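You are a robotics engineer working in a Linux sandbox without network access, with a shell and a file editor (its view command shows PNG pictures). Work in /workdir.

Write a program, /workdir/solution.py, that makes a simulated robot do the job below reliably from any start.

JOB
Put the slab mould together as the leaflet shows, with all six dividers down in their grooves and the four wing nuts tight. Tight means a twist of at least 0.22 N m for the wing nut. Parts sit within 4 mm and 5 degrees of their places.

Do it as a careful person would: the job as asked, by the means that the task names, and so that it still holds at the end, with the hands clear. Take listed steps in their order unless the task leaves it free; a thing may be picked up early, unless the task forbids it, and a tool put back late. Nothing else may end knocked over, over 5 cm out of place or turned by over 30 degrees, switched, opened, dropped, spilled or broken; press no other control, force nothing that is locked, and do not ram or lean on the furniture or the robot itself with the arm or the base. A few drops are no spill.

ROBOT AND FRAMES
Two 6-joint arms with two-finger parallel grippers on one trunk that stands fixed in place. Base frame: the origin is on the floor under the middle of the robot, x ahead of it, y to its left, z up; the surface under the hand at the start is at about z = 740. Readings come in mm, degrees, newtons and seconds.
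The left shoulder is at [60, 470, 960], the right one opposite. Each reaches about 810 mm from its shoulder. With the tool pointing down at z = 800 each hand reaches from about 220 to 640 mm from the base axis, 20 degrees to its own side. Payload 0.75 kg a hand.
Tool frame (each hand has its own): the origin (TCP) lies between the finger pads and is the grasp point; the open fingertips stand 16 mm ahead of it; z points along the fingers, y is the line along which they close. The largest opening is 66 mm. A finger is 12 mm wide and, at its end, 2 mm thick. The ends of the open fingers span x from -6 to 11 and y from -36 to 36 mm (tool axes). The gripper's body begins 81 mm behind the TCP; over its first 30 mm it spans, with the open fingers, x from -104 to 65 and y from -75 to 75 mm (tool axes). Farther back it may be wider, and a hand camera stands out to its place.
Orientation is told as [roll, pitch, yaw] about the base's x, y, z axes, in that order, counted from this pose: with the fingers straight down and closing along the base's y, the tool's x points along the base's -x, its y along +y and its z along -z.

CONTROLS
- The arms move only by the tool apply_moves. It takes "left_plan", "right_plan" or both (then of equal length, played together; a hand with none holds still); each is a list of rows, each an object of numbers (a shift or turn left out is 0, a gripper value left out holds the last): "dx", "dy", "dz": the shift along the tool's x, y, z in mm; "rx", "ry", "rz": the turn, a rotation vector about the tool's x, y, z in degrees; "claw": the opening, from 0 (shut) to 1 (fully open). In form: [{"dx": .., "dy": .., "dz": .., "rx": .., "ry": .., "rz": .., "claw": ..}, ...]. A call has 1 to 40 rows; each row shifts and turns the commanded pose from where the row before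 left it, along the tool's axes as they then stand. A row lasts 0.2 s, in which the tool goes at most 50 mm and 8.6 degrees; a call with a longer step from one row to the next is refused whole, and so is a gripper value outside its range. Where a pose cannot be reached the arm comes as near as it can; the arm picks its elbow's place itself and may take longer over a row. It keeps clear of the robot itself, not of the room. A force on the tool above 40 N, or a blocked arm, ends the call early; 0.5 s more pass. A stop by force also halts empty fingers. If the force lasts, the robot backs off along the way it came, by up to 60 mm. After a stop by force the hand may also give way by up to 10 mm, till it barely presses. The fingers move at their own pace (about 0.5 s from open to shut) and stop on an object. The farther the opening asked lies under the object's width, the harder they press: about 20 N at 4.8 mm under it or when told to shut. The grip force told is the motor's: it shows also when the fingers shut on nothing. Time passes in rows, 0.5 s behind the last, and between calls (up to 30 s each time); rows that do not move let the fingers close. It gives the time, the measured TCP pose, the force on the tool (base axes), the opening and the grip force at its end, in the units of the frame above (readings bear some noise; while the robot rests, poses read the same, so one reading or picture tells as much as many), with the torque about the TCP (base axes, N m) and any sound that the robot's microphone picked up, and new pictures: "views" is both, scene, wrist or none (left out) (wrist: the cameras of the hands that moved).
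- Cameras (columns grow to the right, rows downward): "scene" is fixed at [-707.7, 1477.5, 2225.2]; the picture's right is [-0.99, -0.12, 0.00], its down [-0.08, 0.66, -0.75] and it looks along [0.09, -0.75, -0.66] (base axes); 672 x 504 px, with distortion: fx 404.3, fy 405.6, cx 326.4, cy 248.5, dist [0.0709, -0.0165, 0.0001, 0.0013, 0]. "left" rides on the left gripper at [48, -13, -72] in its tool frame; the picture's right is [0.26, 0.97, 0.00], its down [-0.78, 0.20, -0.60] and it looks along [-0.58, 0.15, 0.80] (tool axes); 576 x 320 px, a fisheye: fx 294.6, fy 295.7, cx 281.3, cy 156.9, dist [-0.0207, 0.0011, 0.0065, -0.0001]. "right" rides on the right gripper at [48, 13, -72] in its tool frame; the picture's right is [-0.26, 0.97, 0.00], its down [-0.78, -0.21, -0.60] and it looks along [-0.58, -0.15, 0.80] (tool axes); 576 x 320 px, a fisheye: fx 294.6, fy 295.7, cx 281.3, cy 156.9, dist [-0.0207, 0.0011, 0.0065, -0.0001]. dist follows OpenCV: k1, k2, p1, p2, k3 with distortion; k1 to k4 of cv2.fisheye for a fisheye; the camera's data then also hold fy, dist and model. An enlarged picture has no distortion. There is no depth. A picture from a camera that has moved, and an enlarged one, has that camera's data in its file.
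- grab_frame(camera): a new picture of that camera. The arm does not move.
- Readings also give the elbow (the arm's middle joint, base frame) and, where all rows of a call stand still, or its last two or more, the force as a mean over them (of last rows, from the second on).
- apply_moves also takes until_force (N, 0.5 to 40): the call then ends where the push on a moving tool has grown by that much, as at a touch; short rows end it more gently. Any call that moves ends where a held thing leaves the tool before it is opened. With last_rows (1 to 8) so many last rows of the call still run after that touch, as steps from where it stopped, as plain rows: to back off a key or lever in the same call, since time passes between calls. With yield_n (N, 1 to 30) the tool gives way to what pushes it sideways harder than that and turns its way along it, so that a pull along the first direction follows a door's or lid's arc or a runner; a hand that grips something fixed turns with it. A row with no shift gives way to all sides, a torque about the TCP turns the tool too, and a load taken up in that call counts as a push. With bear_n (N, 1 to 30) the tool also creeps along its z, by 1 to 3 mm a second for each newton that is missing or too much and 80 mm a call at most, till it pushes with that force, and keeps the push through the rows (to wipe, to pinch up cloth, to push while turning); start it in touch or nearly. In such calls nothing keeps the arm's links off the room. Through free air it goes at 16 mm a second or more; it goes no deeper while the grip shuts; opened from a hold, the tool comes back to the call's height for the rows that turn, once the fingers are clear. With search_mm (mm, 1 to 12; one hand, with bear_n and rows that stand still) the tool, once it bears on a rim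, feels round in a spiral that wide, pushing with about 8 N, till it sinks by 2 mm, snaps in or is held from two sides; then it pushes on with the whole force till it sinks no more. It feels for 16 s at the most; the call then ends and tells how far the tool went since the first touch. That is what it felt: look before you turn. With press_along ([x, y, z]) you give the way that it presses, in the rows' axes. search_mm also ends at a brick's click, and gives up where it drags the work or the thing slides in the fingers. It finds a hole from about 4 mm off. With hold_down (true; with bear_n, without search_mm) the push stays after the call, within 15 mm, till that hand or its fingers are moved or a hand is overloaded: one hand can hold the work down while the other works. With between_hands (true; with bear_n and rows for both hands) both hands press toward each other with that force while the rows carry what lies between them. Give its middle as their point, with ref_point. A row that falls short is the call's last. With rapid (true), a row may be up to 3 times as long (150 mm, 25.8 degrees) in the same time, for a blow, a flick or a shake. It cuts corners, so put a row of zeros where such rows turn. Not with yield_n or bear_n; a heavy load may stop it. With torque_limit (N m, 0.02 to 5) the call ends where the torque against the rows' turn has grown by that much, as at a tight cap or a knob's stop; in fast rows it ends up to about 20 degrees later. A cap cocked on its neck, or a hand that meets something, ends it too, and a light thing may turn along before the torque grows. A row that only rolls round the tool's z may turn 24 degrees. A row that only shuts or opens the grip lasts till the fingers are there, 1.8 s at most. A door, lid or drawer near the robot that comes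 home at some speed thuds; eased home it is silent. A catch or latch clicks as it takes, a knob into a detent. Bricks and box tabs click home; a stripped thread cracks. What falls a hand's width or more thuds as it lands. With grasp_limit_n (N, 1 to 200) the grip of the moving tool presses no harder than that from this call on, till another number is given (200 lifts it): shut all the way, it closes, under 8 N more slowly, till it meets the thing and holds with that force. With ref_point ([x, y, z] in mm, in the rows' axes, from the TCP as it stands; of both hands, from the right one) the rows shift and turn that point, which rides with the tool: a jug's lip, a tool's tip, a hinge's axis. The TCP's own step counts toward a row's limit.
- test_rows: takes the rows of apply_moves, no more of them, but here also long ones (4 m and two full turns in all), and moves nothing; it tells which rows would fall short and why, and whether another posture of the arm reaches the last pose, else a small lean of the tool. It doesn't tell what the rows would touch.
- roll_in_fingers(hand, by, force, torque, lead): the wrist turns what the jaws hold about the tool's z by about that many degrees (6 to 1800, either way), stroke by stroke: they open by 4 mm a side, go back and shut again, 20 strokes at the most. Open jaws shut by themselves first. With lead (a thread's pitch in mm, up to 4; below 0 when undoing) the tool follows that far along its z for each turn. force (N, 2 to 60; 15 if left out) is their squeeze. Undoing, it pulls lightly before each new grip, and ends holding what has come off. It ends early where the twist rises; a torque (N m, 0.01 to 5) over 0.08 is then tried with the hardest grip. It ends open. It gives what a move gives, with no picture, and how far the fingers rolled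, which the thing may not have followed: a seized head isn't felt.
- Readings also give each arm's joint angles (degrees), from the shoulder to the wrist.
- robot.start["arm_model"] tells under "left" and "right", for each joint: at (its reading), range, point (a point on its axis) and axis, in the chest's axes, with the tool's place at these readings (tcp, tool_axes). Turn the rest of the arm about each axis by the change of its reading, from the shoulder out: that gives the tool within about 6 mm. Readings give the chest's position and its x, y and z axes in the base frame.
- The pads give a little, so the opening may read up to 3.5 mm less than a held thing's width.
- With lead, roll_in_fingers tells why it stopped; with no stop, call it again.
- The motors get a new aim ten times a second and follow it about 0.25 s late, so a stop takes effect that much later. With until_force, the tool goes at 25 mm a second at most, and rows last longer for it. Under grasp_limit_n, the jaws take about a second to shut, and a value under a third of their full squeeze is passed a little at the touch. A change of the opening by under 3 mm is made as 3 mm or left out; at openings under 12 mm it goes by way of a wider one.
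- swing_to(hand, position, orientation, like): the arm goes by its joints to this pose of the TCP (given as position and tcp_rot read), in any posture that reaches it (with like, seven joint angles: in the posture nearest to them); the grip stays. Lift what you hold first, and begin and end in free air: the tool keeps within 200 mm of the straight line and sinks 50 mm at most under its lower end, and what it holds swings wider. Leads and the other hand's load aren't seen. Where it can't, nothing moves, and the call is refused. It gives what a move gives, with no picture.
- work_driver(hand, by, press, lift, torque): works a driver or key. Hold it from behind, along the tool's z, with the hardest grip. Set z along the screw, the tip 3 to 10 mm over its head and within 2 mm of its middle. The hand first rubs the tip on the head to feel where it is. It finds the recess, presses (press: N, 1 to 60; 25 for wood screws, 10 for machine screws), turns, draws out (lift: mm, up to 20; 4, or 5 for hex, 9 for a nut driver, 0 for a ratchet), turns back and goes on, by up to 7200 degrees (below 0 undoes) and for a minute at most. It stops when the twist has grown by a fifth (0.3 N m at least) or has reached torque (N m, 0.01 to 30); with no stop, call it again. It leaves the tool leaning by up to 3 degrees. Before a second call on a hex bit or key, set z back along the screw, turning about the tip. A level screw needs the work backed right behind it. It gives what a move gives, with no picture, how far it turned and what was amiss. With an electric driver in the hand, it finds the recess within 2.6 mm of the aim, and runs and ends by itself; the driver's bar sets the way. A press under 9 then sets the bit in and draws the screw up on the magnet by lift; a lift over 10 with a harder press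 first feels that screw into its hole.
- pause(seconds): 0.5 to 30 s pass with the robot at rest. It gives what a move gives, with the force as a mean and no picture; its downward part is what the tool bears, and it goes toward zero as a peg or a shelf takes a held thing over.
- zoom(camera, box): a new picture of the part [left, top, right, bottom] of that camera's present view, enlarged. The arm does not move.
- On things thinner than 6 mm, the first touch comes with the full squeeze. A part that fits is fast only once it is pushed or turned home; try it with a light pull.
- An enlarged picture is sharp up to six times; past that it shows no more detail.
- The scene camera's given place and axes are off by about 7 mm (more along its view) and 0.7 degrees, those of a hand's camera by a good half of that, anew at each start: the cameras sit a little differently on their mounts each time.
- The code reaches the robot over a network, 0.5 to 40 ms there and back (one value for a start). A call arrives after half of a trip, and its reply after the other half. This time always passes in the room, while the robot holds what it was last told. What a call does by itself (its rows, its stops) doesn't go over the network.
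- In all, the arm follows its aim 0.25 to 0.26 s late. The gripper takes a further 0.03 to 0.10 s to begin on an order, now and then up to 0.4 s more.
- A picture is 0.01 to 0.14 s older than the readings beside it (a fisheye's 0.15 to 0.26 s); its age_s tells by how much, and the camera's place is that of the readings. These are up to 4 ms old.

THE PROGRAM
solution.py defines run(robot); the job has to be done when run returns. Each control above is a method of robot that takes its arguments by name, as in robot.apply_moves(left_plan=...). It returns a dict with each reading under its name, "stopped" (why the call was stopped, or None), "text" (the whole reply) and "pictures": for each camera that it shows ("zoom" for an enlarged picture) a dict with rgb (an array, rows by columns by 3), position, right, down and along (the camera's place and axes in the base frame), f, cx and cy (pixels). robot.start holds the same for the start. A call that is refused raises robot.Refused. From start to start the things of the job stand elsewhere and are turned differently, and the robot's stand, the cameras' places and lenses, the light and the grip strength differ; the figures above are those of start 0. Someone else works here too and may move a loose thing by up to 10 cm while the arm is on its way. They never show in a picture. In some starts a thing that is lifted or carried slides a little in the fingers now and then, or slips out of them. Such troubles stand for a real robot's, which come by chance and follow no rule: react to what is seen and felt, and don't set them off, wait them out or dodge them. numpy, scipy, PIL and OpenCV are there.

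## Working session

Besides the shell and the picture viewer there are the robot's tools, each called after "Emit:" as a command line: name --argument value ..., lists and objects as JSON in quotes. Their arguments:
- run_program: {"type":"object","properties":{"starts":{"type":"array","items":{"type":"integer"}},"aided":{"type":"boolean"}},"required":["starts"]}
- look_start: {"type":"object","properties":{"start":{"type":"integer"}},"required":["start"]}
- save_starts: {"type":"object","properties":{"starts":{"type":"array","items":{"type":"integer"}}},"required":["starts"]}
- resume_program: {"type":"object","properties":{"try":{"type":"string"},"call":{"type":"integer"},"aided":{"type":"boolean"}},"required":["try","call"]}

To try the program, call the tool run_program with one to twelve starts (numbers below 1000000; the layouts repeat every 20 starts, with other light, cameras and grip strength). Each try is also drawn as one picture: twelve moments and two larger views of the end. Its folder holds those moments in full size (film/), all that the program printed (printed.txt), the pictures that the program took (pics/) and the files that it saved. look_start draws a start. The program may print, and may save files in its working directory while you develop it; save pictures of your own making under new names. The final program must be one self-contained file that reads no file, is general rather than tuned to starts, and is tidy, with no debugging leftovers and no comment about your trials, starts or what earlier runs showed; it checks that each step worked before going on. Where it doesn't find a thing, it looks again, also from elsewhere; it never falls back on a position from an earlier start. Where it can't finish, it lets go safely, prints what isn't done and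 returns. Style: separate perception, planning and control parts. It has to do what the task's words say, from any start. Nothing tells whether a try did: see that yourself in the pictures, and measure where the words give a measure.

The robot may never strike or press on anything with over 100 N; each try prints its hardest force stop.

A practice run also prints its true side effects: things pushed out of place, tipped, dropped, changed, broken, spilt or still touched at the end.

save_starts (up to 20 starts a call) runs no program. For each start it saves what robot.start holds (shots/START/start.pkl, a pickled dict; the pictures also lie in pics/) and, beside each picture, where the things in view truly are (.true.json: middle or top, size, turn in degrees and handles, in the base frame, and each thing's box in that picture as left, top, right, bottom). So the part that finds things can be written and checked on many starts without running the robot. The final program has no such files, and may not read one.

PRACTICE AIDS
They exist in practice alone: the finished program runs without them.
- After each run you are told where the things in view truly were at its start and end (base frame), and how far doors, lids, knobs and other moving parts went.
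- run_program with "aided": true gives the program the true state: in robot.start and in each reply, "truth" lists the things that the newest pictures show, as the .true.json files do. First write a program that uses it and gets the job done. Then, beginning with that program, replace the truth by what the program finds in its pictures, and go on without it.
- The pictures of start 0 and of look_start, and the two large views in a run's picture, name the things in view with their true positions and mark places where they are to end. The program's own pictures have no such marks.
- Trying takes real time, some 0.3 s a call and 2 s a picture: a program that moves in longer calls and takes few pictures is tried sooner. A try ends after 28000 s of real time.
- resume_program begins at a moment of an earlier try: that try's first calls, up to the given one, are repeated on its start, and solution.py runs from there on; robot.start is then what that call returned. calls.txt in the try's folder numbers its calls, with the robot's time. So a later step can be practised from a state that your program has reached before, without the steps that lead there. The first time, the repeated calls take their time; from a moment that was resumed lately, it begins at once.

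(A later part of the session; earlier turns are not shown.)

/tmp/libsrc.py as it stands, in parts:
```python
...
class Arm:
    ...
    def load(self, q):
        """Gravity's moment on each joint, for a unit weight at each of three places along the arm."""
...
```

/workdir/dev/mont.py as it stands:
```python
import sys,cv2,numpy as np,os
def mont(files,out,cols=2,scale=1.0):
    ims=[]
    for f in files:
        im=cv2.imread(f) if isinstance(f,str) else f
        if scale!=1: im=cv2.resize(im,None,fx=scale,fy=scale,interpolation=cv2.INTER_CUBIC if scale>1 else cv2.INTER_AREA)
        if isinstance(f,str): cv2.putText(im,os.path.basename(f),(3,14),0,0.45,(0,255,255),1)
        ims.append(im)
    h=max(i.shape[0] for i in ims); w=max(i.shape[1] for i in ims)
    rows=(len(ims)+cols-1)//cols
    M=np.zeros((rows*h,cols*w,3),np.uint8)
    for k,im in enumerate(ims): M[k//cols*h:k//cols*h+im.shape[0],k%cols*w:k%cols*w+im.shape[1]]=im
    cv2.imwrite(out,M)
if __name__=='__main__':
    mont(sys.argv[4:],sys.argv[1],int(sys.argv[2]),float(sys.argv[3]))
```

```bash
cd /workdir; cat src/e_vision.py; cat dev/lib.py dev/dbg.py dev/cal1.py
```

```text
# ----------------------------------------------------------------------------
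# Perception: fitting the meshes' edges to pictures
# ----------------------------------------------------------------------------

TABLE_TONE = tones(MATERIALS["table"][0])
TONE_WEIGHT = np.array([1.0, 1.0, 1.0], np.float32)


def camera_pose(picture):
    u, _, vt = np.linalg.svd(np.c_[picture["right"], picture["down"], picture["along"]])
    T = shift(*picture["position"])
    T[:3, :3] = u @ vt
    return T


class View:
    """A picture with its lens."""

    def __init__(self, picture, camera):
        self.camera = camera + " camera"
        self.rgb = np.asarray(picture["rgb"])
        self.size = np.array(self.rgb.shape[1::-1])
        self.focal = np.array([picture["f"], picture.get("fy", picture["f"])])
        self.centre = np.array([picture["cx"], picture["cy"]])
        self.model, self.dist = picture.get("model"), picture.get("dist")
        self.level = max(np.percentile(self.rgb[::4, ::4, 1], 75), 4.0)
        self.tones = tones(self.rgb, max(0.08 * self.level, 4.0))

    def project(self, points):
        """Pixels of points that are given in the camera's frame."""
        xy, z, k = points[..., :2], points[..., 2:], self.dist
        if self.model == "fisheye":
            r = norm(xy)[..., None] + 1e-9
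            t = np.minimum(np.arctan2(r, z), 1.5)
            flat = xy / r * t * (1 + t ** 2 * (k[0] + t ** 2 * (k[1] + t ** 2 * (k[2] + t ** 2 * k[3]))))
        else:
            flat = xy / np.maximum(z, 1e-3)
            if k is not None:
                r2 = np.minimum((flat ** 2).sum(-1, keepdims=True), 2.0)
                x, y = flat[..., :1], flat[..., 1:]
                flat = flat * (1 + r2 * (k[0] + r2 * (k[1] + r2 * k[4]))) + np.concatenate(
                    [2 * k[2] * x * y + k[3] * (r2 + 2 * x * x), k[2] * (r2 + 2 * y * y) + 2 * k[3] * x * y], -1)
        return flat * self.focal + self.centre

    def inside(self, pixels, border=2):
        return ((pixels > border) & (pixels < self.size - 1 - border)).all(-1)

    def read(self, pixels, image=None):
        """The picture's tones at these pixels (rows by columns by 2)."""
        return cv2.remap(self.tones if image is None else image, pixels.astype(np.float32), None,
                         cv2.INTER_LINEAR, borderMode=cv2.BORDER_REPLICATE)


def cast(origin, rays, placed):
    """Distance to, expected tone of and index of the first of the placed (mesh, pose) on each ray."""
    depth = np.full(len(rays), 1e5)
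    tone = np.tile(TABLE_TONE, (len(rays), 1))
    owner = np.full(len(rays), -1)
    for index, (mesh, T) in enumerate(placed):
        eye, local = (origin - T[:3, 3]) @ T[:3, :3], rays @ T[:3, :3]
        with np.errstate(divide="ignore", invalid="ignore"):
            t0, t1 = (mesh.low - eye) / local, (mesh.high - eye) / local
        enter, leave = np.minimum(t0, t1).max(1), np.maximum(t0, t1).min(1)
        near = np.flatnonzero((enter <= leave) & (leave > 0) & (enter < depth))
        facing = np.flatnonzero(((mesh.tris[:, 0] - eye) * mesh.normals).sum(1) < -1e-6)
        if not len(near) or not len(facing):
            continue
        tris, normals, local = mesh.tris[facing] - eye, mesh.normals[facing], local[near]
        hit = np.ones((len(near), len(facing)), bool)
        for k in range(3):
            hit &= local @ np.cross(tris[:, k], tris[:, (k + 1) % 3]).T <= 0
        distance = np.where(hit, (tris[:, 0] * normals).sum(1) / np.minimum(local @ normals.T, -1e-9), 1e6)
        first = distance.argmin(1)
        distance = distance[np.arange(len(near)), first]
        nearer = distance < depth[near]
        near, first = near[nearer], facing[first[nearer]]
        depth[near], owner[near] = distance[nearer], index
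        tone[near] = mesh.tri_look[first, :3]
        tone[near, 0] -= mesh.tri_look[first, 3] * (1 - np.clip(mesh.normals[first] @ T[2, :3], 0, 1))
    return depth, tone, owner


class Edges:
    """Points on the edges that a view should show, with the contrast expected across each."""

    def __init__(self, view, frames, meshes, sought, spacing):
        camera, camera_twist = frames[view.camera]
        back, origin = inv(camera), camera[:3, 3]
        rows = [np.zeros((0, 9))]
        for index, name in enumerate(meshes):
            if name not in sought:
                continue
            T, s = back @ frames[name][0], meshes[name].samples
            sight = s[:, :3] - inv(T)[:3, 3]
            s = s[np.minimum((sight * s[:, 6:9]).sum(1), (sight * s[:, 9:12]).sum(1)) < 0]
            points, along = apply(T, s[:, :3]), s[:, 3:6] @ T[:3, :3].T
            pixels = view.project(points)
            pitch = norm(view.project(points + 0.1 * along) - pixels) * 10 + 1e-6
            every = 2.0 ** np.clip(np.round(np.log2(spacing / pitch)), 0, 6)
            keep = view.inside(pixels, 4) & (points[:, 2] > 15) & (s[:, 14] % every == 0) & (pitch > 0.15)
            rows.append(np.c_[points, along, s[:, 12], index * 1000 + s[:, 13], np.full(len(s), index)][keep])
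        rows = np.concatenate(rows)
        points = rows[:, :3]
        pixels = view.project(points)
        slope = np.stack([view.project(points + d) - pixels for d in 0.01 * np.eye(3)], -1) * 100
        tangent = unit(np.einsum("nij,nj->ni", slope, rows[:, 3:6]))
        normal = np.c_[-tangent[:, 1], tangent[:, 0]]
        gradient = np.einsum("ni,nij->nj", normal, slope) @ camera[:3, :3].T
        world = apply(camera, points)
        pixel_step = gradient / (gradient ** 2).sum(1, keepdims=True)
        rays = unit(world - origin + np.array([-2.2, -0.15, 0.15, 2.2])[:, None, None] * pixel_step)
        placed = [(mesh, frames[name][0]) for name, mesh in meshes.items()]
        depth, tone, owner = cast(origin, rays.reshape(-1, 3), placed)
        depth, tone, owner = depth.reshape(4, -1), tone.reshape(4, -1, 3), owner.reshape(4, -1)
        contrast = tone[2] - tone[1]
        keep = ((depth[1:3].max(0) > norm(world - origin) - 0.6) & (owner[1:3] == rows[:, 8]).any(0)
                & (norm(contrast) > 0.13) & (norm(tone[0] - tone[1]) < 0.12) & (norm(tone[3] - tone[2]) < 0.12))
        names = np.array(list(meshes))
        self.view, self.name, self.edge = view, names[rows[keep, 8].astype(int)], rows[keep, 7].astype(int)
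        self.pixels, self.normal, self.tangent = pixels[keep], normal[keep], tangent[keep]
        self.world, self.contrast, self.scale = world[keep], contrast[keep], norm(gradient[keep])
        self.blur = rows[keep, 6] * self.scale
        screw = np.c_[gradient, np.cross(world, gradient)][keep]
        self.jacobian = np.zeros((len(screw), camera_twist.shape[1]))
        for name in set(self.name):
            self.jacobian[self.name == name] = screw[self.name == name] @ (frames[name][1] - camera_twist)

    def peaks(self, reach, count):
        """Offsets along the normals, and strengths, of the best edges of the expected kind."""
        if not len(self.pixels):
            return np.zeros((0, count)), np.zeros((0, count))
        steps = np.arange(-reach - 3, reach + 4)
        line = self.pixels[:, None] + steps[:, None] * self.normal[:, None]
        profile = sum(self.view.read(line + k * self.tangent[:, None]) for k in (-1.6, 0, 1.6)) / 3
        slope = ndimage.gaussian_filter1d(profile, 0.9, axis=1, order=1) * 3.0
        answer = np.einsum("nkc,nc->nk", slope, unit(self.contrast * TONE_WEIGHT))
        size = ndimage.gaussian_filter1d(answer, 0.01, axis=1)
        before, here, after = size[:, :-2], size[:, 1:-1], size[:, 2:]
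        agreement = np.clip(here / (norm(slope[:, 1:-1]) + 1e-6), 0, 1)
        enough = 0.3 * norm(self.contrast)[:, None]
        strength = np.where((here > before) & (here >= after) & (here > 0.04) & self.view.inside(line[:, 1:-1]),
                            agreement ** 2 * here ** 2 / (here ** 2 + enough ** 2), 0)
        offset = steps[1:-1] + 0.5 * (after - before) / np.maximum(2 * here - before - after, 1e-6)
        best = np.argsort(-strength, 1)[:, :count]
        return np.take_along_axis(offset, best, 1).clip(-reach - 3, reach + 3), np.take_along_axis(strength, best, 1)

    def weights(self):
        """Points on one edge share its bias, so many of them count for little more than a few."""
        _, which, counts = np.unique(self.edge, return_inverse=True, return_counts=True)
        return 1 / (0.4 ** 2 + counts[which] * (0.1 ** 2 + self.blur ** 2))


def pull(offsets, strengths, predicted, width):
    """Where the peaks within about a width draw each point, and how surely."""
    w = strengths * np.exp(-0.5 * ((offsets - predicted[..., None]) / width[..., None]) ** 2)
    total = w.sum(-1)
    return (w * offsets).sum(-1) / (total + 1e-9), total / (total + 0.15), w.max(-1)


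def align(A, start, offsets, strengths, weights, blur, reach, tries):
    """Find z near zero (unit prior) so that A (z - start) meets the peaks. Gives z and the points' weights."""
    u, s, vt = np.linalg.svd(A, full_matrices=False)
    basis = vt[s > 0.02].T
    B, here = (A @ basis).astype(np.float32), A @ start
    offsets, strengths = (offsets + here[:, None]).astype(np.float32), strengths.astype(np.float32)
    size = basis.shape[1]
    z = np.random.default_rng(0).normal(size=(tries, size)) * np.linspace(0.3, 1.2, tries)[:, None]
    z[0] = start @ basis
    final = np.hypot(0.8, blur).astype(np.float32)
    width = max(reach / (5.0 if tries > 1 else 3.0), 1.0)
    for stage in range(14):
        widths = np.maximum(width, final)
        target, sure, best = pull(offsets, strengths, z @ B.T, widths)
        if stage >= 3 and len(z) > 3:
            order = np.argsort(-(best.sum(1) - 0.5 * (z ** 2).sum(1)))[:max(3, len(z) * 2 // 3)]
            z, target, sure = z[order], target[order], sure[order]
        w = sure * weights / (1 + weights * 4 * (widths - final) ** 2)
        H = (w[:, None, :].astype(np.float32) * B.T) @ B + np.eye(size)
        z = np.linalg.solve(H, ((w * target) @ B)[..., None])[..., 0]
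        width *= 0.75
    best = pull(offsets, strengths, z @ B.T, final)[2]
    k = np.argmax(best.sum(1) - 0.5 * (z ** 2).sum(1))
    return basis @ z[k], w[k], pull(offsets, strengths, B @ z[k], 1.5 * final)[2]


class Fit:
    """The change of the belief that best explains some views, and how well each body then shows."""

    def __init__(self, belief, views, sought=None, tries=60):
        self.belief = belief
        meshes = {name: belief.bodies[name].mesh for name in belief.visible()}
        sought = set(meshes if sought is None else sought)
        values, vectors = np.linalg.eigh(belief.cov)
        root = vectors[:, values > 1e-10] * np.sqrt(values[values > 1e-10])
        z = np.zeros(root.shape[1])
        self.step, self.cov, self.seen, self.surprise, self.score = root @ z, belief.cov, {}, 0.0, 0.0
        reach = None
        for stage in range(5):
            frames = {name: belief.frame(name, root @ z) for name in [*meshes, *(v.camera for v in views)]}
            self.edges = [Edges(view, frames, meshes, sought, 6.0 if stage else 9.0) for view in views]
            A = np.concatenate([e.jacobian for e in self.edges]) @ root
            if len(A) < 8:
                return
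            wide = stage == 0 or reach > 12
            if stage == 0:
                reach = int(np.clip(2.5 * np.percentile(norm(A), 90), 5, 60))
            else:
                reach = max(4, reach // 3)
            offsets, strengths = (np.concatenate(x) for x in zip(*(e.peaks(reach, 3 + reach // 10)
                                                                   for e in self.edges)))
            found, w, match = align(A, z, offsets, strengths, np.concatenate([e.weights() for e in self.edges]),
                                    np.concatenate([e.blur for e in self.edges]), reach,
                                    tries if stage == 0 and reach > 5 else 1)
            moved, z = np.percentile(np.abs(A @ (found - z)), 95), found
            if moved < 1.0 and not wide:
                break
        self.step, self.surprise, self.match, self.score = root @ z, z @ z, match, match.sum()
        self.cov = root @ np.linalg.solve(np.eye(len(z)) + (A.T * w) @ A, root.T)
        names = np.concatenate([e.name for e in self.edges])
        self.seen = {name: (int((names == name).sum()), float((match[names == name] > 0.25).mean()))
                     for name in set(names)}

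    def commit(self):
        self.belief.commit(self.step, self.cov)


import glob,os,pickle,sys,time
def source(upto='z'):
    return ''.join(open(f).read() for f in sorted(glob.glob('/workdir/src/*.py')) if os.path.basename(f)[0]<=upto)
open('/tmp/libsrc.py','w').write(source())
exec(compile(source(),'/tmp/libsrc.py','exec'))
exec(open('/workdir/dev/dbg.py').read())
from mont import mont
np.set_printoptions(suppress=True,precision=2,linewidth=170)
def overlay(belief,view,scale=2,gamma=1.0,sought=None,spacing=3):
    meshes={n:belief.bodies[n].mesh for n in belief.visible()}
    frames={n:belief.frame(n) for n in [*meshes,view.camera]}
    e=Edges(view,frames,meshes,set(meshes if sought is None else sought),spacing)
    im=view.rgb[...,::-1].astype('f4')*min(6,max(1,130/view.level))
    im=cv2.resize((255*(np.clip(im,0,255)/255)**gamma).astype('u1'),None,fx=scale,fy=scale,interpolation=cv2.INTER_CUBIC)
    if len(e.pixels):
        o,s=e.peaks(4,2); m=pull(o,s,np.zeros(len(o)),1.5*np.hypot(.8,e.blur))[2]
        for p,k in zip(e.pixels,m):
            x,y=np.round((p+.5)*scale-.5).astype(int); im[y:y+2-(scale<1.5),x:x+2-(scale<1.5)]=(0,200,0) if k>.25 else (0,0,255)
    return im
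def truth_of(folder):
    import json
    th={}
    for f in glob.glob(folder+'/pics/*.true.json'):
        for t in json.load(open(f))['things']: th[(t['name'],tuple(t['centre']))]=t
    return list(th.values())
def seed_from_truth(b,things,spread=(1,1,0,0,0,.6)):
    get=lambda n:[t for t in things if t['name']==n]
    t=get('slab mould base')[0]; b.put('base','base',None,planar(*t['centre'][:2],TABLE_Z,t['yaw']),spread)
    s=sorted(get('mould side'),key=lambda t:t['centre'][1])[0]
    b.put('wall holder','wall holder',None,planar(*s['centre'][:2],TABLE_Z,s['yaw'])@shift(0,-20,0),spread)
    s=sorted(get('long divider'),key=lambda t:t['centre'][1])[0]
    b.put('divider holder','divider holder',None,planar(*s['centre'][:2],TABLE_Z,s['yaw'])@shift(0,-60,0),spread)
    for holder,slots in (('wall holder',WALL_SLOTS),('divider holder',DIVIDER_SLOTS)):
        for i,(k,x,y) in enumerate(slots): b.put(f'{k} {i}',k,holder,shift(x,y,HOLDER_FLOOR),(.5,.5,0,.5,0,.2))
def ortho(belief,view,T,xs,ys,res):
    X,Y=np.meshgrid(np.arange(xs[0],xs[1],res),np.arange(ys[1],ys[0],-res))
    px=view.project(apply(inv(belief.pose(view.camera))@T,np.stack([X,Y,0*X],-1)))
    im=cv2.remap(view.rgb[...,::-1],px.astype('f4'),None,cv2.INTER_CUBIC)
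    st=10 if res>.09 else 5
    for x in range(int(np.ceil(xs[0]/st))*st,int(xs[1]),st):
        u=int(round((x-xs[0])/res)); cv2.line(im,(u,0),(u,6),(0,0,255),1)
        if x%(2*st)==0: cv2.putText(im,str(x),(u-10,18),0,.35,(0,0,255),1)
    for y in range(int(np.ceil(ys[0]/st))*st,int(ys[1]),st):
        v=int(round((ys[1]-y)/res)); cv2.line(im,(0,v),(6,v),(0,0,255),1)
        if y%(2*st)==0: cv2.putText(im,str(y),(8,v+4),0,.35,(0,0,255),1)
    return im
import sys; sys.path.insert(0,'/workdir/dev')
from lib import *
def replay(s,run='007',tags=('cal',),show=None,verbose=True):
    st=pickle.load(open(f'/workdir/shots/{s}/start.pkl','rb'))
    log=pickle.load(open(f'/workdir/runs/{run}_start{s}/log.pkl','rb'))
    if isinstance(log,tuple): log=log[0]
    b=Belief(st); seed_from_truth(b,truth_of(f'/workdir/shots/{s}'))
    for h in HANDS:
        v=View(st['pictures'][h],h); Fit(b,[v],[h+' finger+',h+' finger-']).commit()
        f=Fit(b,[v],tries=200); f.commit(); yield b,h,v,f,st
    for tag,l,r in log:
        if not r['pictures']: b.follow(l); continue
        for c,p in r['pictures'].items():
            if c!='zoom': h=c
            if tag not in tags: continue
            v=View(p,h); f=Fit(b,[v]); f.commit(); yield b,h,v,f,l
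if __name__=='__main__':
    ims=[]; t=time.time()
    for b,h,v,f,l in replay(int(sys.argv[1])):
        print(h,round(time.time()-t,2),int(v.level),'sur',round(f.surprise),'m',round(f.score/len(f.match),2),b.mean[b.rows[h]]); 
        ims.append(overlay(b,v,1.3)); t=time.time()
    mont(ims[:4]+ims[12:14]+ims[30:32],'/tmp/m.png',2)
```

```bash
cd /workdir; cat dev/base0.py; cat solution.py | head -150; cat dev/mont.py dev/top.py; ls shots/0 shots/0/pics runs/007_start0 | head -60
```

```text
import numpy as np, cv2, pickle, json, time
from scipy.spatial.transform import Rotation as Rot
np.set_printoptions(suppress=True,precision=2,linewidth=170)
R0=np.diag([-1.,1,-1])
def rpy2R(r): return Rot.from_euler('xyz',r,degrees=True).as_matrix()@R0
def R2rpy(R): return Rot.from_matrix(R@R0).as_euler('xyz',degrees=True)
def Rz(a): return Rot.from_euler('z',a,degrees=True).as_matrix()
def Ry(a): return Rot.from_euler('y',a,degrees=True).as_matrix()
def Rx(a): return Rot.from_euler('x',a,degrees=True).as_matrix()
SH={'left':np.array([60,470,960.]),'right':np.array([60,-470,960.])}
def proj(p,P):
    P=np.asarray(P,float)
    d=P-p['position']; x=d@p['right']; y=d@p['down']; z=d@p['along']
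    a,b=x/z,y/z
    k=p.get('dist'); fy=p.get('fy',p['f'])
    if p.get('model')=='fisheye':
        r=np.hypot(a,b)+1e-12; t=np.arctan(r); td=t*(1+k[0]*t**2+k[1]*t**4+k[2]*t**6+k[3]*t**8); a,b=a*td/r,b*td/r
    return np.stack([p['f']*a+p['cx'], fy*b+p['cy']],-1)
class Bot:
    def __init__(s,robot):
        s.r=robot; s.last=robot.start; s.log=[]
    def pose(s,h): return np.array(s.last[h+'_position'],float), rpy2R(s.last[h+'_tcp_rot'])
    def rows(s,h,p,R,step=40,ang=7,n=None):
        p0,Ra=s.pose(h)
        rv=Rot.from_matrix(Ra.T@R).as_rotvec(degrees=True)
        if n is None: n=int(max(1,np.ceil(np.linalg.norm(p-p0)/step),np.ceil(np.linalg.norm(rv)/ang)))
        out=[];Rc=Ra
        for i in range(n):
            d=Rc.T@(p-p0)/n
            out.append(dict(dx=float(d[0]),dy=float(d[1]),dz=float(d[2]),rx=float(rv[0]/n),ry=float(rv[1]/n),rz=float(rv[2]/n)))
            Rc=Rc@Rot.from_rotvec(rv/n,degrees=True).as_matrix()
        return out
    def say(s,h,tag=''):
        l=s.last
        ex=[x for x in l['text'].split('\n') if not x.startswith(('left_','right_','time_s','chest')) and 'joints allow' not in x]
        print(f"{tag} {h} t={l['time_s']} p={l[h+'_position']} r={l[h+'_tcp_rot']} F={l[h+'_ft_force']} T={l[h+'_wrist_torque']} gap={l[h+'_finger_gap']} g={l[h+'_grasp_force']} stop={l['stopped']} {ex if ex else ''}")
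    def call(s,h,rows,tag='',**kw):
        s.last=s.r.apply_moves(**{h+'_plan':rows},**kw); s.say(h,tag); s.rec(tag,s.last); return s.last
    def move(s,h,p,R,claw=None,step=40,ang=7,extra=0,n=None,**kw):
        p=np.array(p,float)
        rows=s.rows(h,p,R,step,ang,n)+[dict(dx=0.) for _ in range(extra)]
        if claw is not None: rows[0]['claw']=claw
        print('  want',p.round(1),R2rpy(R).round(1),'reach',np.linalg.norm(p-200*R[:,2]-SH[h]).round(0))
        return s.call(h,rows,**kw)
    def rec(s,tag,rep):
        s.log.append((tag,{k:v for k,v in s.last.items() if k!='pictures'},rep))
    def grab(s,h,tag=''):
        r=s.r.grab_frame(camera=h); s.rec(tag,r); s.pic=r['pictures'][h]; return s.pic
    def zoom(s,h,uv,half,tag=''):
        u,v=uv; u=np.clip(u,half,576-half); v=np.clip(v,min(half,160),320-min(half,160))
        r=s.r.zoom(camera=h,box=[float(max(u-half,0)),float(max(v-half,0)),float(min(u+half,575)),float(min(v+half,319))]); s.rec(tag,r); return r['pictures']['zoom']
    def save(s): pickle.dump(s.log,open('log.pkl','wb'))
CAM={'left':(np.array([48,-13,-72.]),np.array([-0.58,0.15,0.80])),'right':(np.array([48,13,-72.]),np.array([-0.58,-0.15,0.80]))}
def view_pose(h,target,dist,R,ray=(-0.25,0,0.97)):
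    ray=np.array(ray)/np.linalg.norm(ray)
    return np.array(target,float)-R@(CAM[h][0]+dist*ray)
MS={'left':-1,'right':1}
L1=np.hypot(300,59.55); A1=np.degrees(np.arctan2(59.55,300)); L2=300.; L3=199.7
def fk(h,q):
    m=MS[h]; R=Rz(m*q[0]); p=SH[h]+R@Ry(q[1]+A1)@[0,0,L1]; R=R@Ry(q[1]+q[2]); p=p+R@[0,0,L2]
    R=R@Rz(m*q[3])@Ry(q[4])@Rz(m*q[5]); return p+R[:,2]*L3,R
def ik(h,p,R):
    m=MS[h]; w=p-L3*R[:,2]-SH[h]; d=np.linalg.norm(w)
    if d>L1+L2-1.5: return None
    psi=np.degrees(np.arctan2(w[1],w[0])); el=np.degrees(np.arccos((d*d-L1*L1-L2*L2)/(2*L1*L2)))
    a=np.degrees(np.arctan2(np.hypot(w[0],w[1]),w[2])-np.arctan2(L2*np.sin(np.radians(el)),L1+L2*np.cos(np.radians(el))))
    M=(Rz(psi)@Ry(a+el)).T@R
    q4=np.degrees(np.arctan2(M[1,2],M[0,2])); q5=np.degrees(np.arccos(M[2,2])); q6=np.degrees(np.arctan2(M[2,1],-M[2,0]))
    return np.array([m*psi,a-A1,el+A1,m*q4,q5,m*q6])
class Bot2(Bot):
    def __init__(s,robot):
        super().__init__(robot); s.cmd={h:s.pose(h) for h in SH}; s.tr=[]
    def q(s,h): return np.delete(np.array(s.last[h+'_joint angles']),2)
    def path(s,h,poses,claw=None,extra=0,**kw):
        rows=[]; p0,Ra=s.cmd[h]
        for p,R in poses:
            d=Ra.T@(p-p0); rv=Rot.from_matrix(Ra.T@R).as_rotvec(degrees=True)
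            rows.append(dict(dx=float(d[0]),dy=float(d[1]),dz=float(d[2]),rx=float(rv[0]),ry=float(rv[1]),rz=float(rv[2]))); p0,Ra=p,R
        rows+=[dict(dx=0.) for _ in range(extra)]
        if claw is not None: rows[0]['claw']=claw
        s.last=s.r.apply_moves(**{h+'_plan':rows},**kw); s.cmd[h]=(p0,Ra)
        if s.last['stopped'] or 'out of reach' in s.last['text'] or 'short' in s.last['text']:
            s.say(h,'!!'); s.cmd[h]=s.pose(h)
        s.tr.append((h,ik(h,p0,Ra),s.q(h),s.pose(h),s.last[h+'_ft_force'],s.last[h+'_wrist_torque'])); s.rec('m',s.last)
        return s.last
    def go(s,h,p,R,n=None,**kw):
        q1=ik(h,np.array(p,float),R); q0=ik(h,*s.cmd[h])
        if q1 is None or abs(q1[5])>170 or q1[4]>122: print('unreach',h,p,q1); return None
        return s.goq(h,q1,n,**kw)
    def goq(s,h,q1,n=None,**kw):
        q0=ik(h,*s.cmd[h])
        if n is None:
            n=1
            while True:
                P=[fk(h,q0+(q1-q0)*i/n) for i in range(n+1)]
                if all(np.linalg.norm(P[i+1][0]-P[i][0])<45 and Rot.from_matrix(P[i][1].T@P[i+1][1]).magnitude()<np.radians(8) for i in range(n)): break
                n+=1
        return s.path(h,[fk(h,q0+(q1-q0)*(i+1)/n) for i in range(n)],**kw)
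    def save(s): pickle.dump((s.log,s.tr),open('log.pkl','wb'))
import numpy as np, cv2, pickle, json, time
from scipy.spatial.transform import Rotation as Rot
np.set_printoptions(suppress=True,precision=2,linewidth=170)
R0=np.diag([-1.,1,-1])
def rpy2R(r): return Rot.from_euler('xyz',r,degrees=True).as_matrix()@R0
def R2rpy(R): return Rot.from_matrix(R@R0).as_euler('xyz',degrees=True)
def Rz(a): return Rot.from_euler('z',a,degrees=True).as_matrix()
def Ry(a): return Rot.from_euler('y',a,degrees=True).as_matrix()
def Rx(a): return Rot.from_euler('x',a,degrees=True).as_matrix()
SH={'left':np.array([60,470,960.]),'right':np.array([60,-470,960.])}
def proj(p,P):
    P=np.asarray(P,float)
    d=P-p['position']; x=d@p['right']; y=d@p['down']; z=d@p['along']
    a,b=x/z,y/z
    k=p.get('dist'); fy=p.get('fy',p['f'])
    if p.get('model')=='fisheye':
        r=np.hypot(a,b)+1e-12; t=np.arctan(r); td=t*(1+k[0]*t**2+k[1]*t**4+k[2]*t**6+k[3]*t**8); a,b=a*td/r,b*td/r
    return np.stack([p['f']*a+p['cx'], fy*b+p['cy']],-1)
class Bot:
    def __init__(s,robot):
        s.r=robot; s.last=robot.start; s.log=[]
    def pose(s,h): return np.array(s.last[h+'_position'],float), rpy2R(s.last[h+'_tcp_rot'])
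    def rows(s,h,p,R,step=40,ang=7,n=None):
        p0,Ra=s.pose(h)
        rv=Rot.from_matrix(Ra.T@R).as_rotvec(degrees=True)
        if n is None: n=int(max(1,np.ceil(np.linalg.norm(p-p0)/step),np.ceil(np.linalg.norm(rv)/ang)))
        out=[];Rc=Ra
        for i in range(n):
            d=Rc.T@(p-p0)/n
            out.append(dict(dx=float(d[0]),dy=float(d[1]),dz=float(d[2]),rx=float(rv[0]/n),ry=float(rv[1]/n),rz=float(rv[2]/n)))
            Rc=Rc@Rot.from_rotvec(rv/n,degrees=True).as_matrix()
        return out
    def say(s,h,tag=''):
        l=s.last
        ex=[x for x in l['text'].split('\n') if not x.startswith(('left_','right_','time_s','chest')) and 'joints allow' not in x]
        print(f"{tag} {h} t={l['time_s']} p={l[h+'_position']} r={l[h+'_tcp_rot']} F={l[h+'_ft_force']} T={l[h+'_wrist_torque']} gap={l[h+'_finger_gap']} g={l[h+'_grasp_force']} stop={l['stopped']} {ex if ex else ''}")
    def call(s,h,rows,tag='',**kw):
        s.last=s.r.apply_moves(**{h+'_plan':rows},**kw); s.say(h,tag); s.rec(tag,s.last); return s.last
    def move(s,h,p,R,claw=None,step=40,ang=7,extra=0,n=None,**kw):
        p=np.array(p,float)
        rows=s.rows(h,p,R,step,ang,n)+[dict(dx=0.) for _ in range(extra)]
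        if claw is not None: rows[0]['claw']=claw
        print('  want',p.round(1),R2rpy(R).round(1),'reach',np.linalg.norm(p-200*R[:,2]-SH[h]).round(0))
        return s.call(h,rows,**kw)
    def rec(s,tag,rep):
        s.log.append((tag,{k:v for k,v in s.last.items() if k!='pictures'},rep))
    def grab(s,h,tag=''):
        r=s.r.grab_frame(camera=h); s.rec(tag,r); s.pic=r['pictures'][h]; return s.pic
    def zoom(s,h,uv,half,tag=''):
        u,v=uv; u=np.clip(u,half,576-half); v=np.clip(v,min(half,160),320-min(half,160))
        r=s.r.zoom(camera=h,box=[float(max(u-half,0)),float(max(v-half,0)),float(min(u+half,575)),float(min(v+half,319))]); s.rec(tag,r); return r['pictures']['zoom']
    def save(s): pickle.dump(s.log,open('log.pkl','wb'))
CAM={'left':(np.array([48,-13,-72.]),np.array([-0.58,0.15,0.80])),'right':(np.array([48,13,-72.]),np.array([-0.58,-0.15,0.80]))}
def view_pose(h,target,dist,R,ray=(-0.25,0,0.97)):
    ray=np.array(ray)/np.linalg.norm(ray)
    return np.array(target,float)-R@(CAM[h][0]+dist*ray)
MS={'left':-1,'right':1}
L1=np.hypot(300,59.55); A1=np.degrees(np.arctan2(59.55,300)); L2=300.; L3=199.7
def fk(h,q):
    m=MS[h]; R=Rz(m*q[0]); p=SH[h]+R@Ry(q[1]+A1)@[0,0,L1]; R=R@Ry(q[1]+q[2]); p=p+R@[0,0,L2]
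    R=R@Rz(m*q[3])@Ry(q[4])@Rz(m*q[5]); return p+R[:,2]*L3,R
def ik(h,p,R):
    m=MS[h]; w=p-L3*R[:,2]-SH[h]; d=np.linalg.norm(w)
    if d>L1+L2-1.5: return None
    psi=np.degrees(np.arctan2(w[1],w[0])); el=np.degrees(np.arccos((d*d-L1*L1-L2*L2)/(2*L1*L2)))
    a=np.degrees(np.arctan2(np.hypot(w[0],w[1]),w[2])-np.arctan2(L2*np.sin(np.radians(el)),L1+L2*np.cos(np.radians(el))))
    M=(Rz(psi)@Ry(a+el)).T@R
    q4=np.degrees(np.arctan2(M[1,2],M[0,2])); q5=np.degrees(np.arccos(M[2,2])); q6=np.degrees(np.arctan2(M[2,1],-M[2,0]))
    return np.array([m*psi,a-A1,el+A1,m*q4,q5,m*q6])
class Bot2(Bot):
    def __init__(s,robot):
        super().__init__(robot); s.cmd={h:s.pose(h) for h in SH}; s.tr=[]
    def q(s,h): return np.delete(np.array(s.last[h+'_joint angles']),2)
    def path(s,h,poses,claw=None,extra=0,**kw):
        rows=[]; p0,Ra=s.cmd[h]
        for p,R in poses:
            d=Ra.T@(p-p0); rv=Rot.from_matrix(Ra.T@R).as_rotvec(degrees=True)
            rows.append(dict(dx=float(d[0]),dy=float(d[1]),dz=float(d[2]),rx=float(rv[0]),ry=float(rv[1]),rz=float(rv[2]))); p0,Ra=p,R
        rows+=[dict(dx=0.) for _ in range(extra)]
        if claw is not None: rows[0]['claw']=claw
        s.last=s.r.apply_moves(**{h+'_plan':rows},**kw); s.cmd[h]=(p0,Ra)
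        if s.last['stopped'] or 'out of reach' in s.last['text'] or 'short' in s.last['text']:
            s.say(h,'!!'); s.cmd[h]=s.pose(h)
        s.tr.append((h,ik(h,p0,Ra),s.q(h),s.pose(h),s.last[h+'_ft_force'],s.last[h+'_wrist_torque'])); s.rec('m',s.last)
        return s.last
    def go(s,h,p,R,n=None,**kw):
        q1=ik(h,np.array(p,float),R); q0=ik(h,*s.cmd[h])
        if q1 is None or abs(q1[5])>170 or q1[4]>122: print('unreach',h,p,q1); return None
        return s.goq(h,q1,n,**kw)
    def goq(s,h,q1,n=None,**kw):
        q0=ik(h,*s.cmd[h])
        if n is None:
            n=1
            while True:
                P=[fk(h,q0+(q1-q0)*i/n) for i in range(n+1)]
                if all(np.linalg.norm(P[i+1][0]-P[i][0])<45 and Rot.from_matrix(P[i][1].T@P[i+1][1]).magnitude()<np.radians(8) for i in range(n)): break
                n+=1
        return s.path(h,[fk(h,q0+(q1-q0)*(i+1)/n) for i in range(n)],**kw)
    def save(s): pickle.dump((s.log,s.tr),open('log.pkl','wb'))
def run(robot):
    b=Bot2(robot); rng=np.random.default_rng(0)
    for h in SH: print(h,b.q(h),ik(h,*b.pose(h)))
    # gripper seen by the other hand
    b.go('right',[330,-200,930],rpy2R([0,0,0]))
    b.go('left',[330,130,1000],Rz(-90)@rpy2R([0,-50,0]),extra=2); b.grab('left','other')
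    b.zoom('left',(288,160),160,'other')
    b.go('right',[330,-200,930],rpy2R([0,0,90]),extra=2); b.grab('left','other'); b.zoom('left',(288,160),160,'other')
    b.go('right',[330,-200,930],rpy2R([0,0,-90]),claw=0,extra=2); b.grab('left','other'); b.zoom('left',(288,160),160,'other')
    b.go('right',[300,-350,950],rpy2R([0,0,0]),claw=1,extra=2)
    # own fingers over the base
    b.go('left',[430,80,850],rpy2R([0,0,-45]),extra=2)
    for c in (1,0.6,0.3,0.06):
        b.path('left',[b.cmd['left']],claw=c,extra=4); b.grab('left','fingers'); b.zoom('left',(288,160),160,'fingers')
    b.path('left',[b.cmd['left']],claw=1,extra=4)
    # friction
    for p,R in (([400,100,880],rpy2R([0,0,0])),([350,330,880],rpy2R([0,20,60]))):
        b.go('left',p,R); qc=ik('left',*b.cmd['left'])
        for i in range(40): b.goq('left',qc+rng.uniform(-1,1,6)*np.array([1,1.3,1.5,2,2,2]),extra=int(i%2))
    # calibration pictures
    for h,ty in (('left',(60,380)),('right',(-330,-30))):
        k=0
        while k<22:
            t=np.array([rng.uniform(380,480),rng.uniform(*ty),770]); R=Rz(rng.uniform(-170,170))@rpy2R([rng.uniform(-12,12),rng.uniform(-25,28),0])
            p=view_pose(h,t,rng.uniform(200,330),R,(-0.4,0,0.92)); q=ik(h,p,R)
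            if q is None or abs(q[5])>165 or q[4]>120 or p[2]<890 or p[0]>520 or p[0]<260: continue
            b.go(h,p,R,extra=2); b.grab(h,'cal'); k+=1
        b.go(h,[300,-350*MS[h],980],rpy2R([0,0,0]))
    b.save()
import sys,cv2,numpy as np,os
def mont(files,out,cols=2,scale=1.0):
    ims=[]
    for f in files:
        im=cv2.imread(f) if isinstance(f,str) else f
        if scale!=1: im=cv2.resize(im,None,fx=scale,fy=scale,interpolation=cv2.INTER_CUBIC if scale>1 else cv2.INTER_AREA)
        if isinstance(f,str): cv2.putText(im,os.path.basename(f),(3,14),0,0.45,(0,255,255),1)
        ims.append(im)
    h=max(i.shape[0] for i in ims); w=max(i.shape[1] for i in ims)
    rows=(len(ims)+cols-1)//cols
    M=np.zeros((rows*h,cols*w,3),np.uint8)
    for k,im in enumerate(ims): M[k//cols*h:k//cols*h+im.shape[0],k%cols*w:k%cols*w+im.shape[1]]=im
    cv2.imwrite(out,M)
if __name__=='__main__':
    mont(sys.argv[4:],sys.argv[1],int(sys.argv[2]),float(sys.argv[3]))
import sys,pickle,numpy as np,cv2,json
sys.path.insert(0,'/workdir/dev')
from mont import mont
def proj(p,P):
    d=P-p['position']; x=d@p['right']; y=d@p['down']; z=d@p['along']
    z=np.where(z>1,z,np.nan)
    a,b=x/z,y/z
    k=p.get('dist'); fy=p.get('fy',p['f'])
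    if p.get('model')=='fisheye':
        r=np.hypot(a,b)+1e-12; t=np.arctan(r); td=t*(1+k[0]*t**2+k[1]*t**4+k[2]*t**6+k[3]*t**8); a,b=a*td/r,b*td/r
    elif k is not None:
        r2=a*a+b*b; s=1+k[0]*r2+k[1]*r2**2+k[4]*r2**3
        a,b=a*s+2*k[2]*a*b+k[3]*(r2+2*a*a), b*s+k[2]*(r2+2*b*b)+2*k[3]*a*b
    return p['f']*a+p['cx'], fy*b+p['cy']
if __name__=='__main__':
  ims=[]
  for s in map(int,sys.argv[1:]):
    st=pickle.load(open(f'/workdir/shots/{s}/start.pkl','rb'))
    res=2.5
    xs=np.arange(950,50,-res); ys=np.arange(800,-700,-res)
    X,Y=np.meshgrid(xs,ys,indexing='ij')
    P=np.stack([X,Y,np.full_like(X,742)],-1)
    p=st['pictures']['scene']
    u,v=proj(p,P)
    im=cv2.remap(p['rgb'][...,::-1],u.astype('f4'),v.astype('f4'),cv2.INTER_CUBIC)
    px=lambda x,y:(int((800-y)/res),int((950-x)/res))
    for sy in (470,-470): cv2.circle(im,px(60,sy),int(595/res),(0,0,255),1)
    for x in (200,300,400): cv2.line(im,px(x,800),px(x,740),(0,255,0),1); cv2.line(im,px(x,-700),px(x,-640),(0,255,0),1)
    cv2.putText(im,str(s),(5,20),0,.7,(0,255,255),2)
    ims.append(im)
  mont(ims,'/tmp/m.png',2)
runs/007_start0:
calls.txt
film
film.png
log.pkl
pics
printed.txt
solution.py

shots/0:
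pics
start.pkl

shots/0/pics:
000_left.json
000_left.png
000_left.true.json
000_right.json
000_right.png
000_right.true.json
000_scene.json
000_scene.png
000_scene.true.json
```

Emit:
look_start --start 0

```text
time_s: 0.0
left_position: [284.6, 49.5, 1037.6]
left_tcp_rot: [1.2, 0.6, -0.2]
left_ft_force: [-0.1, -0.5, -0.3]
left_wrist_torque: [0.02, 0.0, -0.03]
left_finger_gap: 66.0
left_grasp_force: 0.0
left_joint angles: [61.9, 25.6, 0.0, 58.1, 0.0, 97.7, 61.6]
left_elbow: [146.0, 308.0, 1205.1]
right_position: [358.6, -214.4, 1064.7]
right_tcp_rot: [-0.7, 0.9, 0.3]
right_ft_force: [0.2, -1.0, -0.3]
right_wrist_torque: [0.03, 0.02, -0.01]
right_finger_gap: 66.0
right_grasp_force: 0.1
right_joint angles: [40.5, 7.3, 0.0, 79.9, 0.0, 93.9, 40.2]
right_elbow: [133.9, -407.0, 1250.2]
chest position: [-0.1, -0.0, 960.1]
chest axes: [[1.0, 0.0004, 0.0], [-0.0004, 1.0, 0.0], [0.0, 0.0, 1.0]]
pictures: runs/008_start0/pics/000_scene.png, runs/008_start0/pics/000_right.png, runs/008_start0/pics/000_left.png
```

View /workdir/runs/008_start0/pics/000_scene.png

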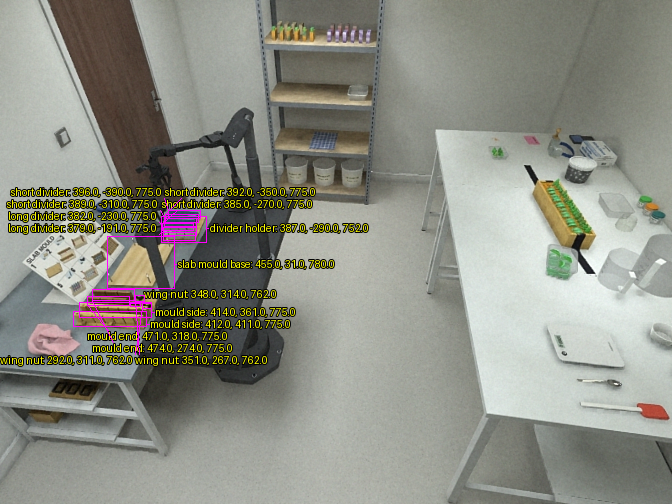

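```bash
cd /workdir; python3 -c "
import json,glob
th={}
for f in glob.glob('shots/0/pics/*.true.json'):
    d=json.load(open(f))
    print(f,[k for k in d])
    for t in d['things']: th[(t['name'],tuple(t['centre']))]=t
for t in th.values(): print(t)
"; cat runs/007_start0/printed.txt | tail -20
```

```text
shots/0/pics/000_scene.true.json ['time_s', 'things']
shots/0/pics/000_right.true.json ['time_s', 'things']
shots/0/pics/000_left.true.json ['time_s', 'things']
{'name': 'slab mould base', 'centre': [455.0, 31.0, 780.0], 'size': [320.0, 226.0, 80.0], 'yaw': -86.0, 'tilt': 0, 'foot_top_z': [740.0, 820.0], 'box': [121, 35, 366, 230]}
{'name': 'mould side', 'centre': [412.0, 411.0, 775.0], 'size': [304.0, 20.0, 50.0], 'yaw': 3.0, 'tilt': 0, 'foot_top_z': [750.0, 800.0], 'box': [417, 90, 515, 250]}
{'name': 'mould end', 'centre': [471.0, 318.0, 775.0], 'size': [179.0, 12.0, 50.0], 'yaw': 3.0, 'tilt': 0, 'foot_top_z': [750.0, 800.0], 'box': [414, 145, 437, 173]}
{'name': 'long divider', 'centre': [379.0, -191.0, 775.0], 'size': [235.0, 4.0, 50.0], 'yaw': 5.0, 'tilt': 0, 'foot_top_z': [750.0, 800.0], 'box': [57, -39, 131, 122]}
{'name': 'mould side', 'centre': [414.0, 361.0, 775.0], 'size': [304.0, 20.0, 50.0], 'yaw': 3.0, 'tilt': 0, 'foot_top_z': [750.0, 800.0], 'box': [407, 81, 496, 233]}
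{'name': 'mould end', 'centre': [474.0, 274.0, 775.0], 'size': [179.0, 12.0, 50.0], 'yaw': 3.0, 'tilt': 0, 'foot_top_z': [750.0, 800.0], 'box': [353, 138, 414, 241]}
{'name': 'long divider', 'centre': [382.0, -230.0, 775.0], 'size': [235.0, 4.0, 50.0], 'yaw': 5.0, 'tilt': 0, 'foot_top_z': [750.0, 800.0], 'box': [31, -42, 115, 128]}
{'name': 'short divider', 'centre': [385.0, -270.0, 775.0], 'size': [179.0, 4.0, 50.0], 'yaw': 5.0, 'tilt': 0, 'foot_top_z': [750.0, 800.0], 'box': [16, -19, 87, 120]}
{'name': 'short divider', 'centre': [389.0, -310.0, 775.0], 'size': [179.0, 4.0, 50.0], 'yaw': 5.0, 'tilt': 0, 'foot_top_z': [750.0, 800.0], 'box': [-2, -21, 70, 119]}
{'name': 'short divider', 'centre': [392.0, -350.0, 775.0], 'size': [179.0, 4.0, 50.0], 'yaw': 5.0, 'tilt': 0, 'foot_top_z': [750.0, 800.0], 'box': [-18, -22, 55, 116]}
{'name': 'short divider', 'centre': [396.0, -390.0, 775.0], 'size': [179.0, 4.0, 50.0], 'yaw': 5.0, 'tilt': 0, 'foot_top_z': [750.0, 800.0], 'box': [-33, -22, 41, 115]}
{'name': 'wing nut', 'centre': [348.0, 314.0, 762.0], 'size': [40.0, 17.0, 24.0], 'yaw': 3.0, 'tilt': 0, 'foot_top_z': [750.0, 774.0], 'box': [428, 120, 447, 146]}
{'name': 'wing nut', 'centre': [351.0, 267.0, 762.0], 'size': [40.0, 17.0, 24.0], 'yaw': 3.0, 'tilt': 0, 'foot_top_z': [750.0, 774.0], 'box': [404, 111, 422, 139]}
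{'name': 'wing nut', 'centre': [292.0, 311.0, 762.0], 'size': [40.0, 17.0, 24.0], 'yaw': 3.0, 'tilt': 0, 'foot_top_z': [750.0, 774.0], 'box': [444, 86, 464, 115]}
{'name': 'wing nut', 'centre': [273.0, 242.0, 758.0], 'size': [40.0, 17.0, 24.0], 'yaw': -9.0, 'tilt': 90, 'foot_top_z': [750.0, 767.0], 'box': [405, 51, 433, 84]}
{'name': 'divider holder', 'centre': [387.0, -290.0, 752.0], 'size': [236.0, 245.0, 24.0], 'yaw': -85.0, 'tilt': 0, 'foot_top_z': [740.0, 764.0], 'box': [-25, -77, 151, 129]}
left [61.9 25.6 58.1  0.  97.7 61.6] [61.91 25.56 58.27 -0.04 97.52 61.7 ]
right [40.5  7.3 79.9  0.  93.9 40.2] [40.54  7.34 79.91  0.05 93.89 40.24]
```

```bash
cd /workdir; ls runs/006_start0/pics | grep png | tr '\n' ' '; python3 - <<'E'
import pickle
log=pickle.load(open('runs/006_start0/log.pkl','rb'))
for i,(tag,l,r) in enumerate(log):
    if r['pictures']: print(i,tag,list(r['pictures']),[ (p['rgb'].shape, round(p['f'])) for p in r['pictures'].values()])
E
python3 dev/mont.py /tmp/m.png 6 0.45 runs/006_start0/pics/*.png
```

```text
000_left.png 000_right.png 000_scene.png 003_left.png 004_zoom.png 005_zoom.png 007_left.png 008_zoom.png 009_zoom.png 012_left.png 013_zoom.png 014_zoom.png 016_left.png 017_zoom.png 018_zoom.png 021_left.png 022_zoom.png 024_left.png 025_zoom.png 026_zoom.png 030_right.png 031_zoom.png 032_zoom.png 036_right.png 037_zoom.png 038_zoom.png 2  ['left'] [((320, 576, 3), 295)]
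3  ['zoom'] [((576, 576, 3), 648)]
4  ['zoom'] [((576, 576, 3), 2149)]
6  ['left'] [((320, 576, 3), 295)]
7  ['zoom'] [((576, 576, 3), 647)]
8  ['zoom'] [((576, 576, 3), 1504)]
10  ['left'] [((320, 576, 3), 295)]
11  ['zoom'] [((576, 576, 3), 636)]
12  ['zoom'] [((576, 576, 3), 1467)]
14  ['left'] [((320, 576, 3), 295)]
15  ['zoom'] [((576, 576, 3), 647)]
16  ['zoom'] [((576, 576, 3), 2149)]
18  ['left'] [((320, 576, 3), 295)]
19  ['zoom'] [((576, 576, 3), 2149)]
21  ['left'] [((320, 576, 3), 295)]
22  ['zoom'] [((576, 576, 3), 645)]
23  ['zoom'] [((576, 576, 3), 1852)]
26  ['right'] [((320, 576, 3), 295)]
27  ['zoom'] [((576, 576, 3), 439)]
28  ['zoom'] [((576, 576, 3), 1473)]
31  ['right'] [((320, 576, 3), 295)]
32  ['zoom'] [((576, 576, 3), 446)]
33  ['zoom'] [((576, 576, 3), 1475)]
```

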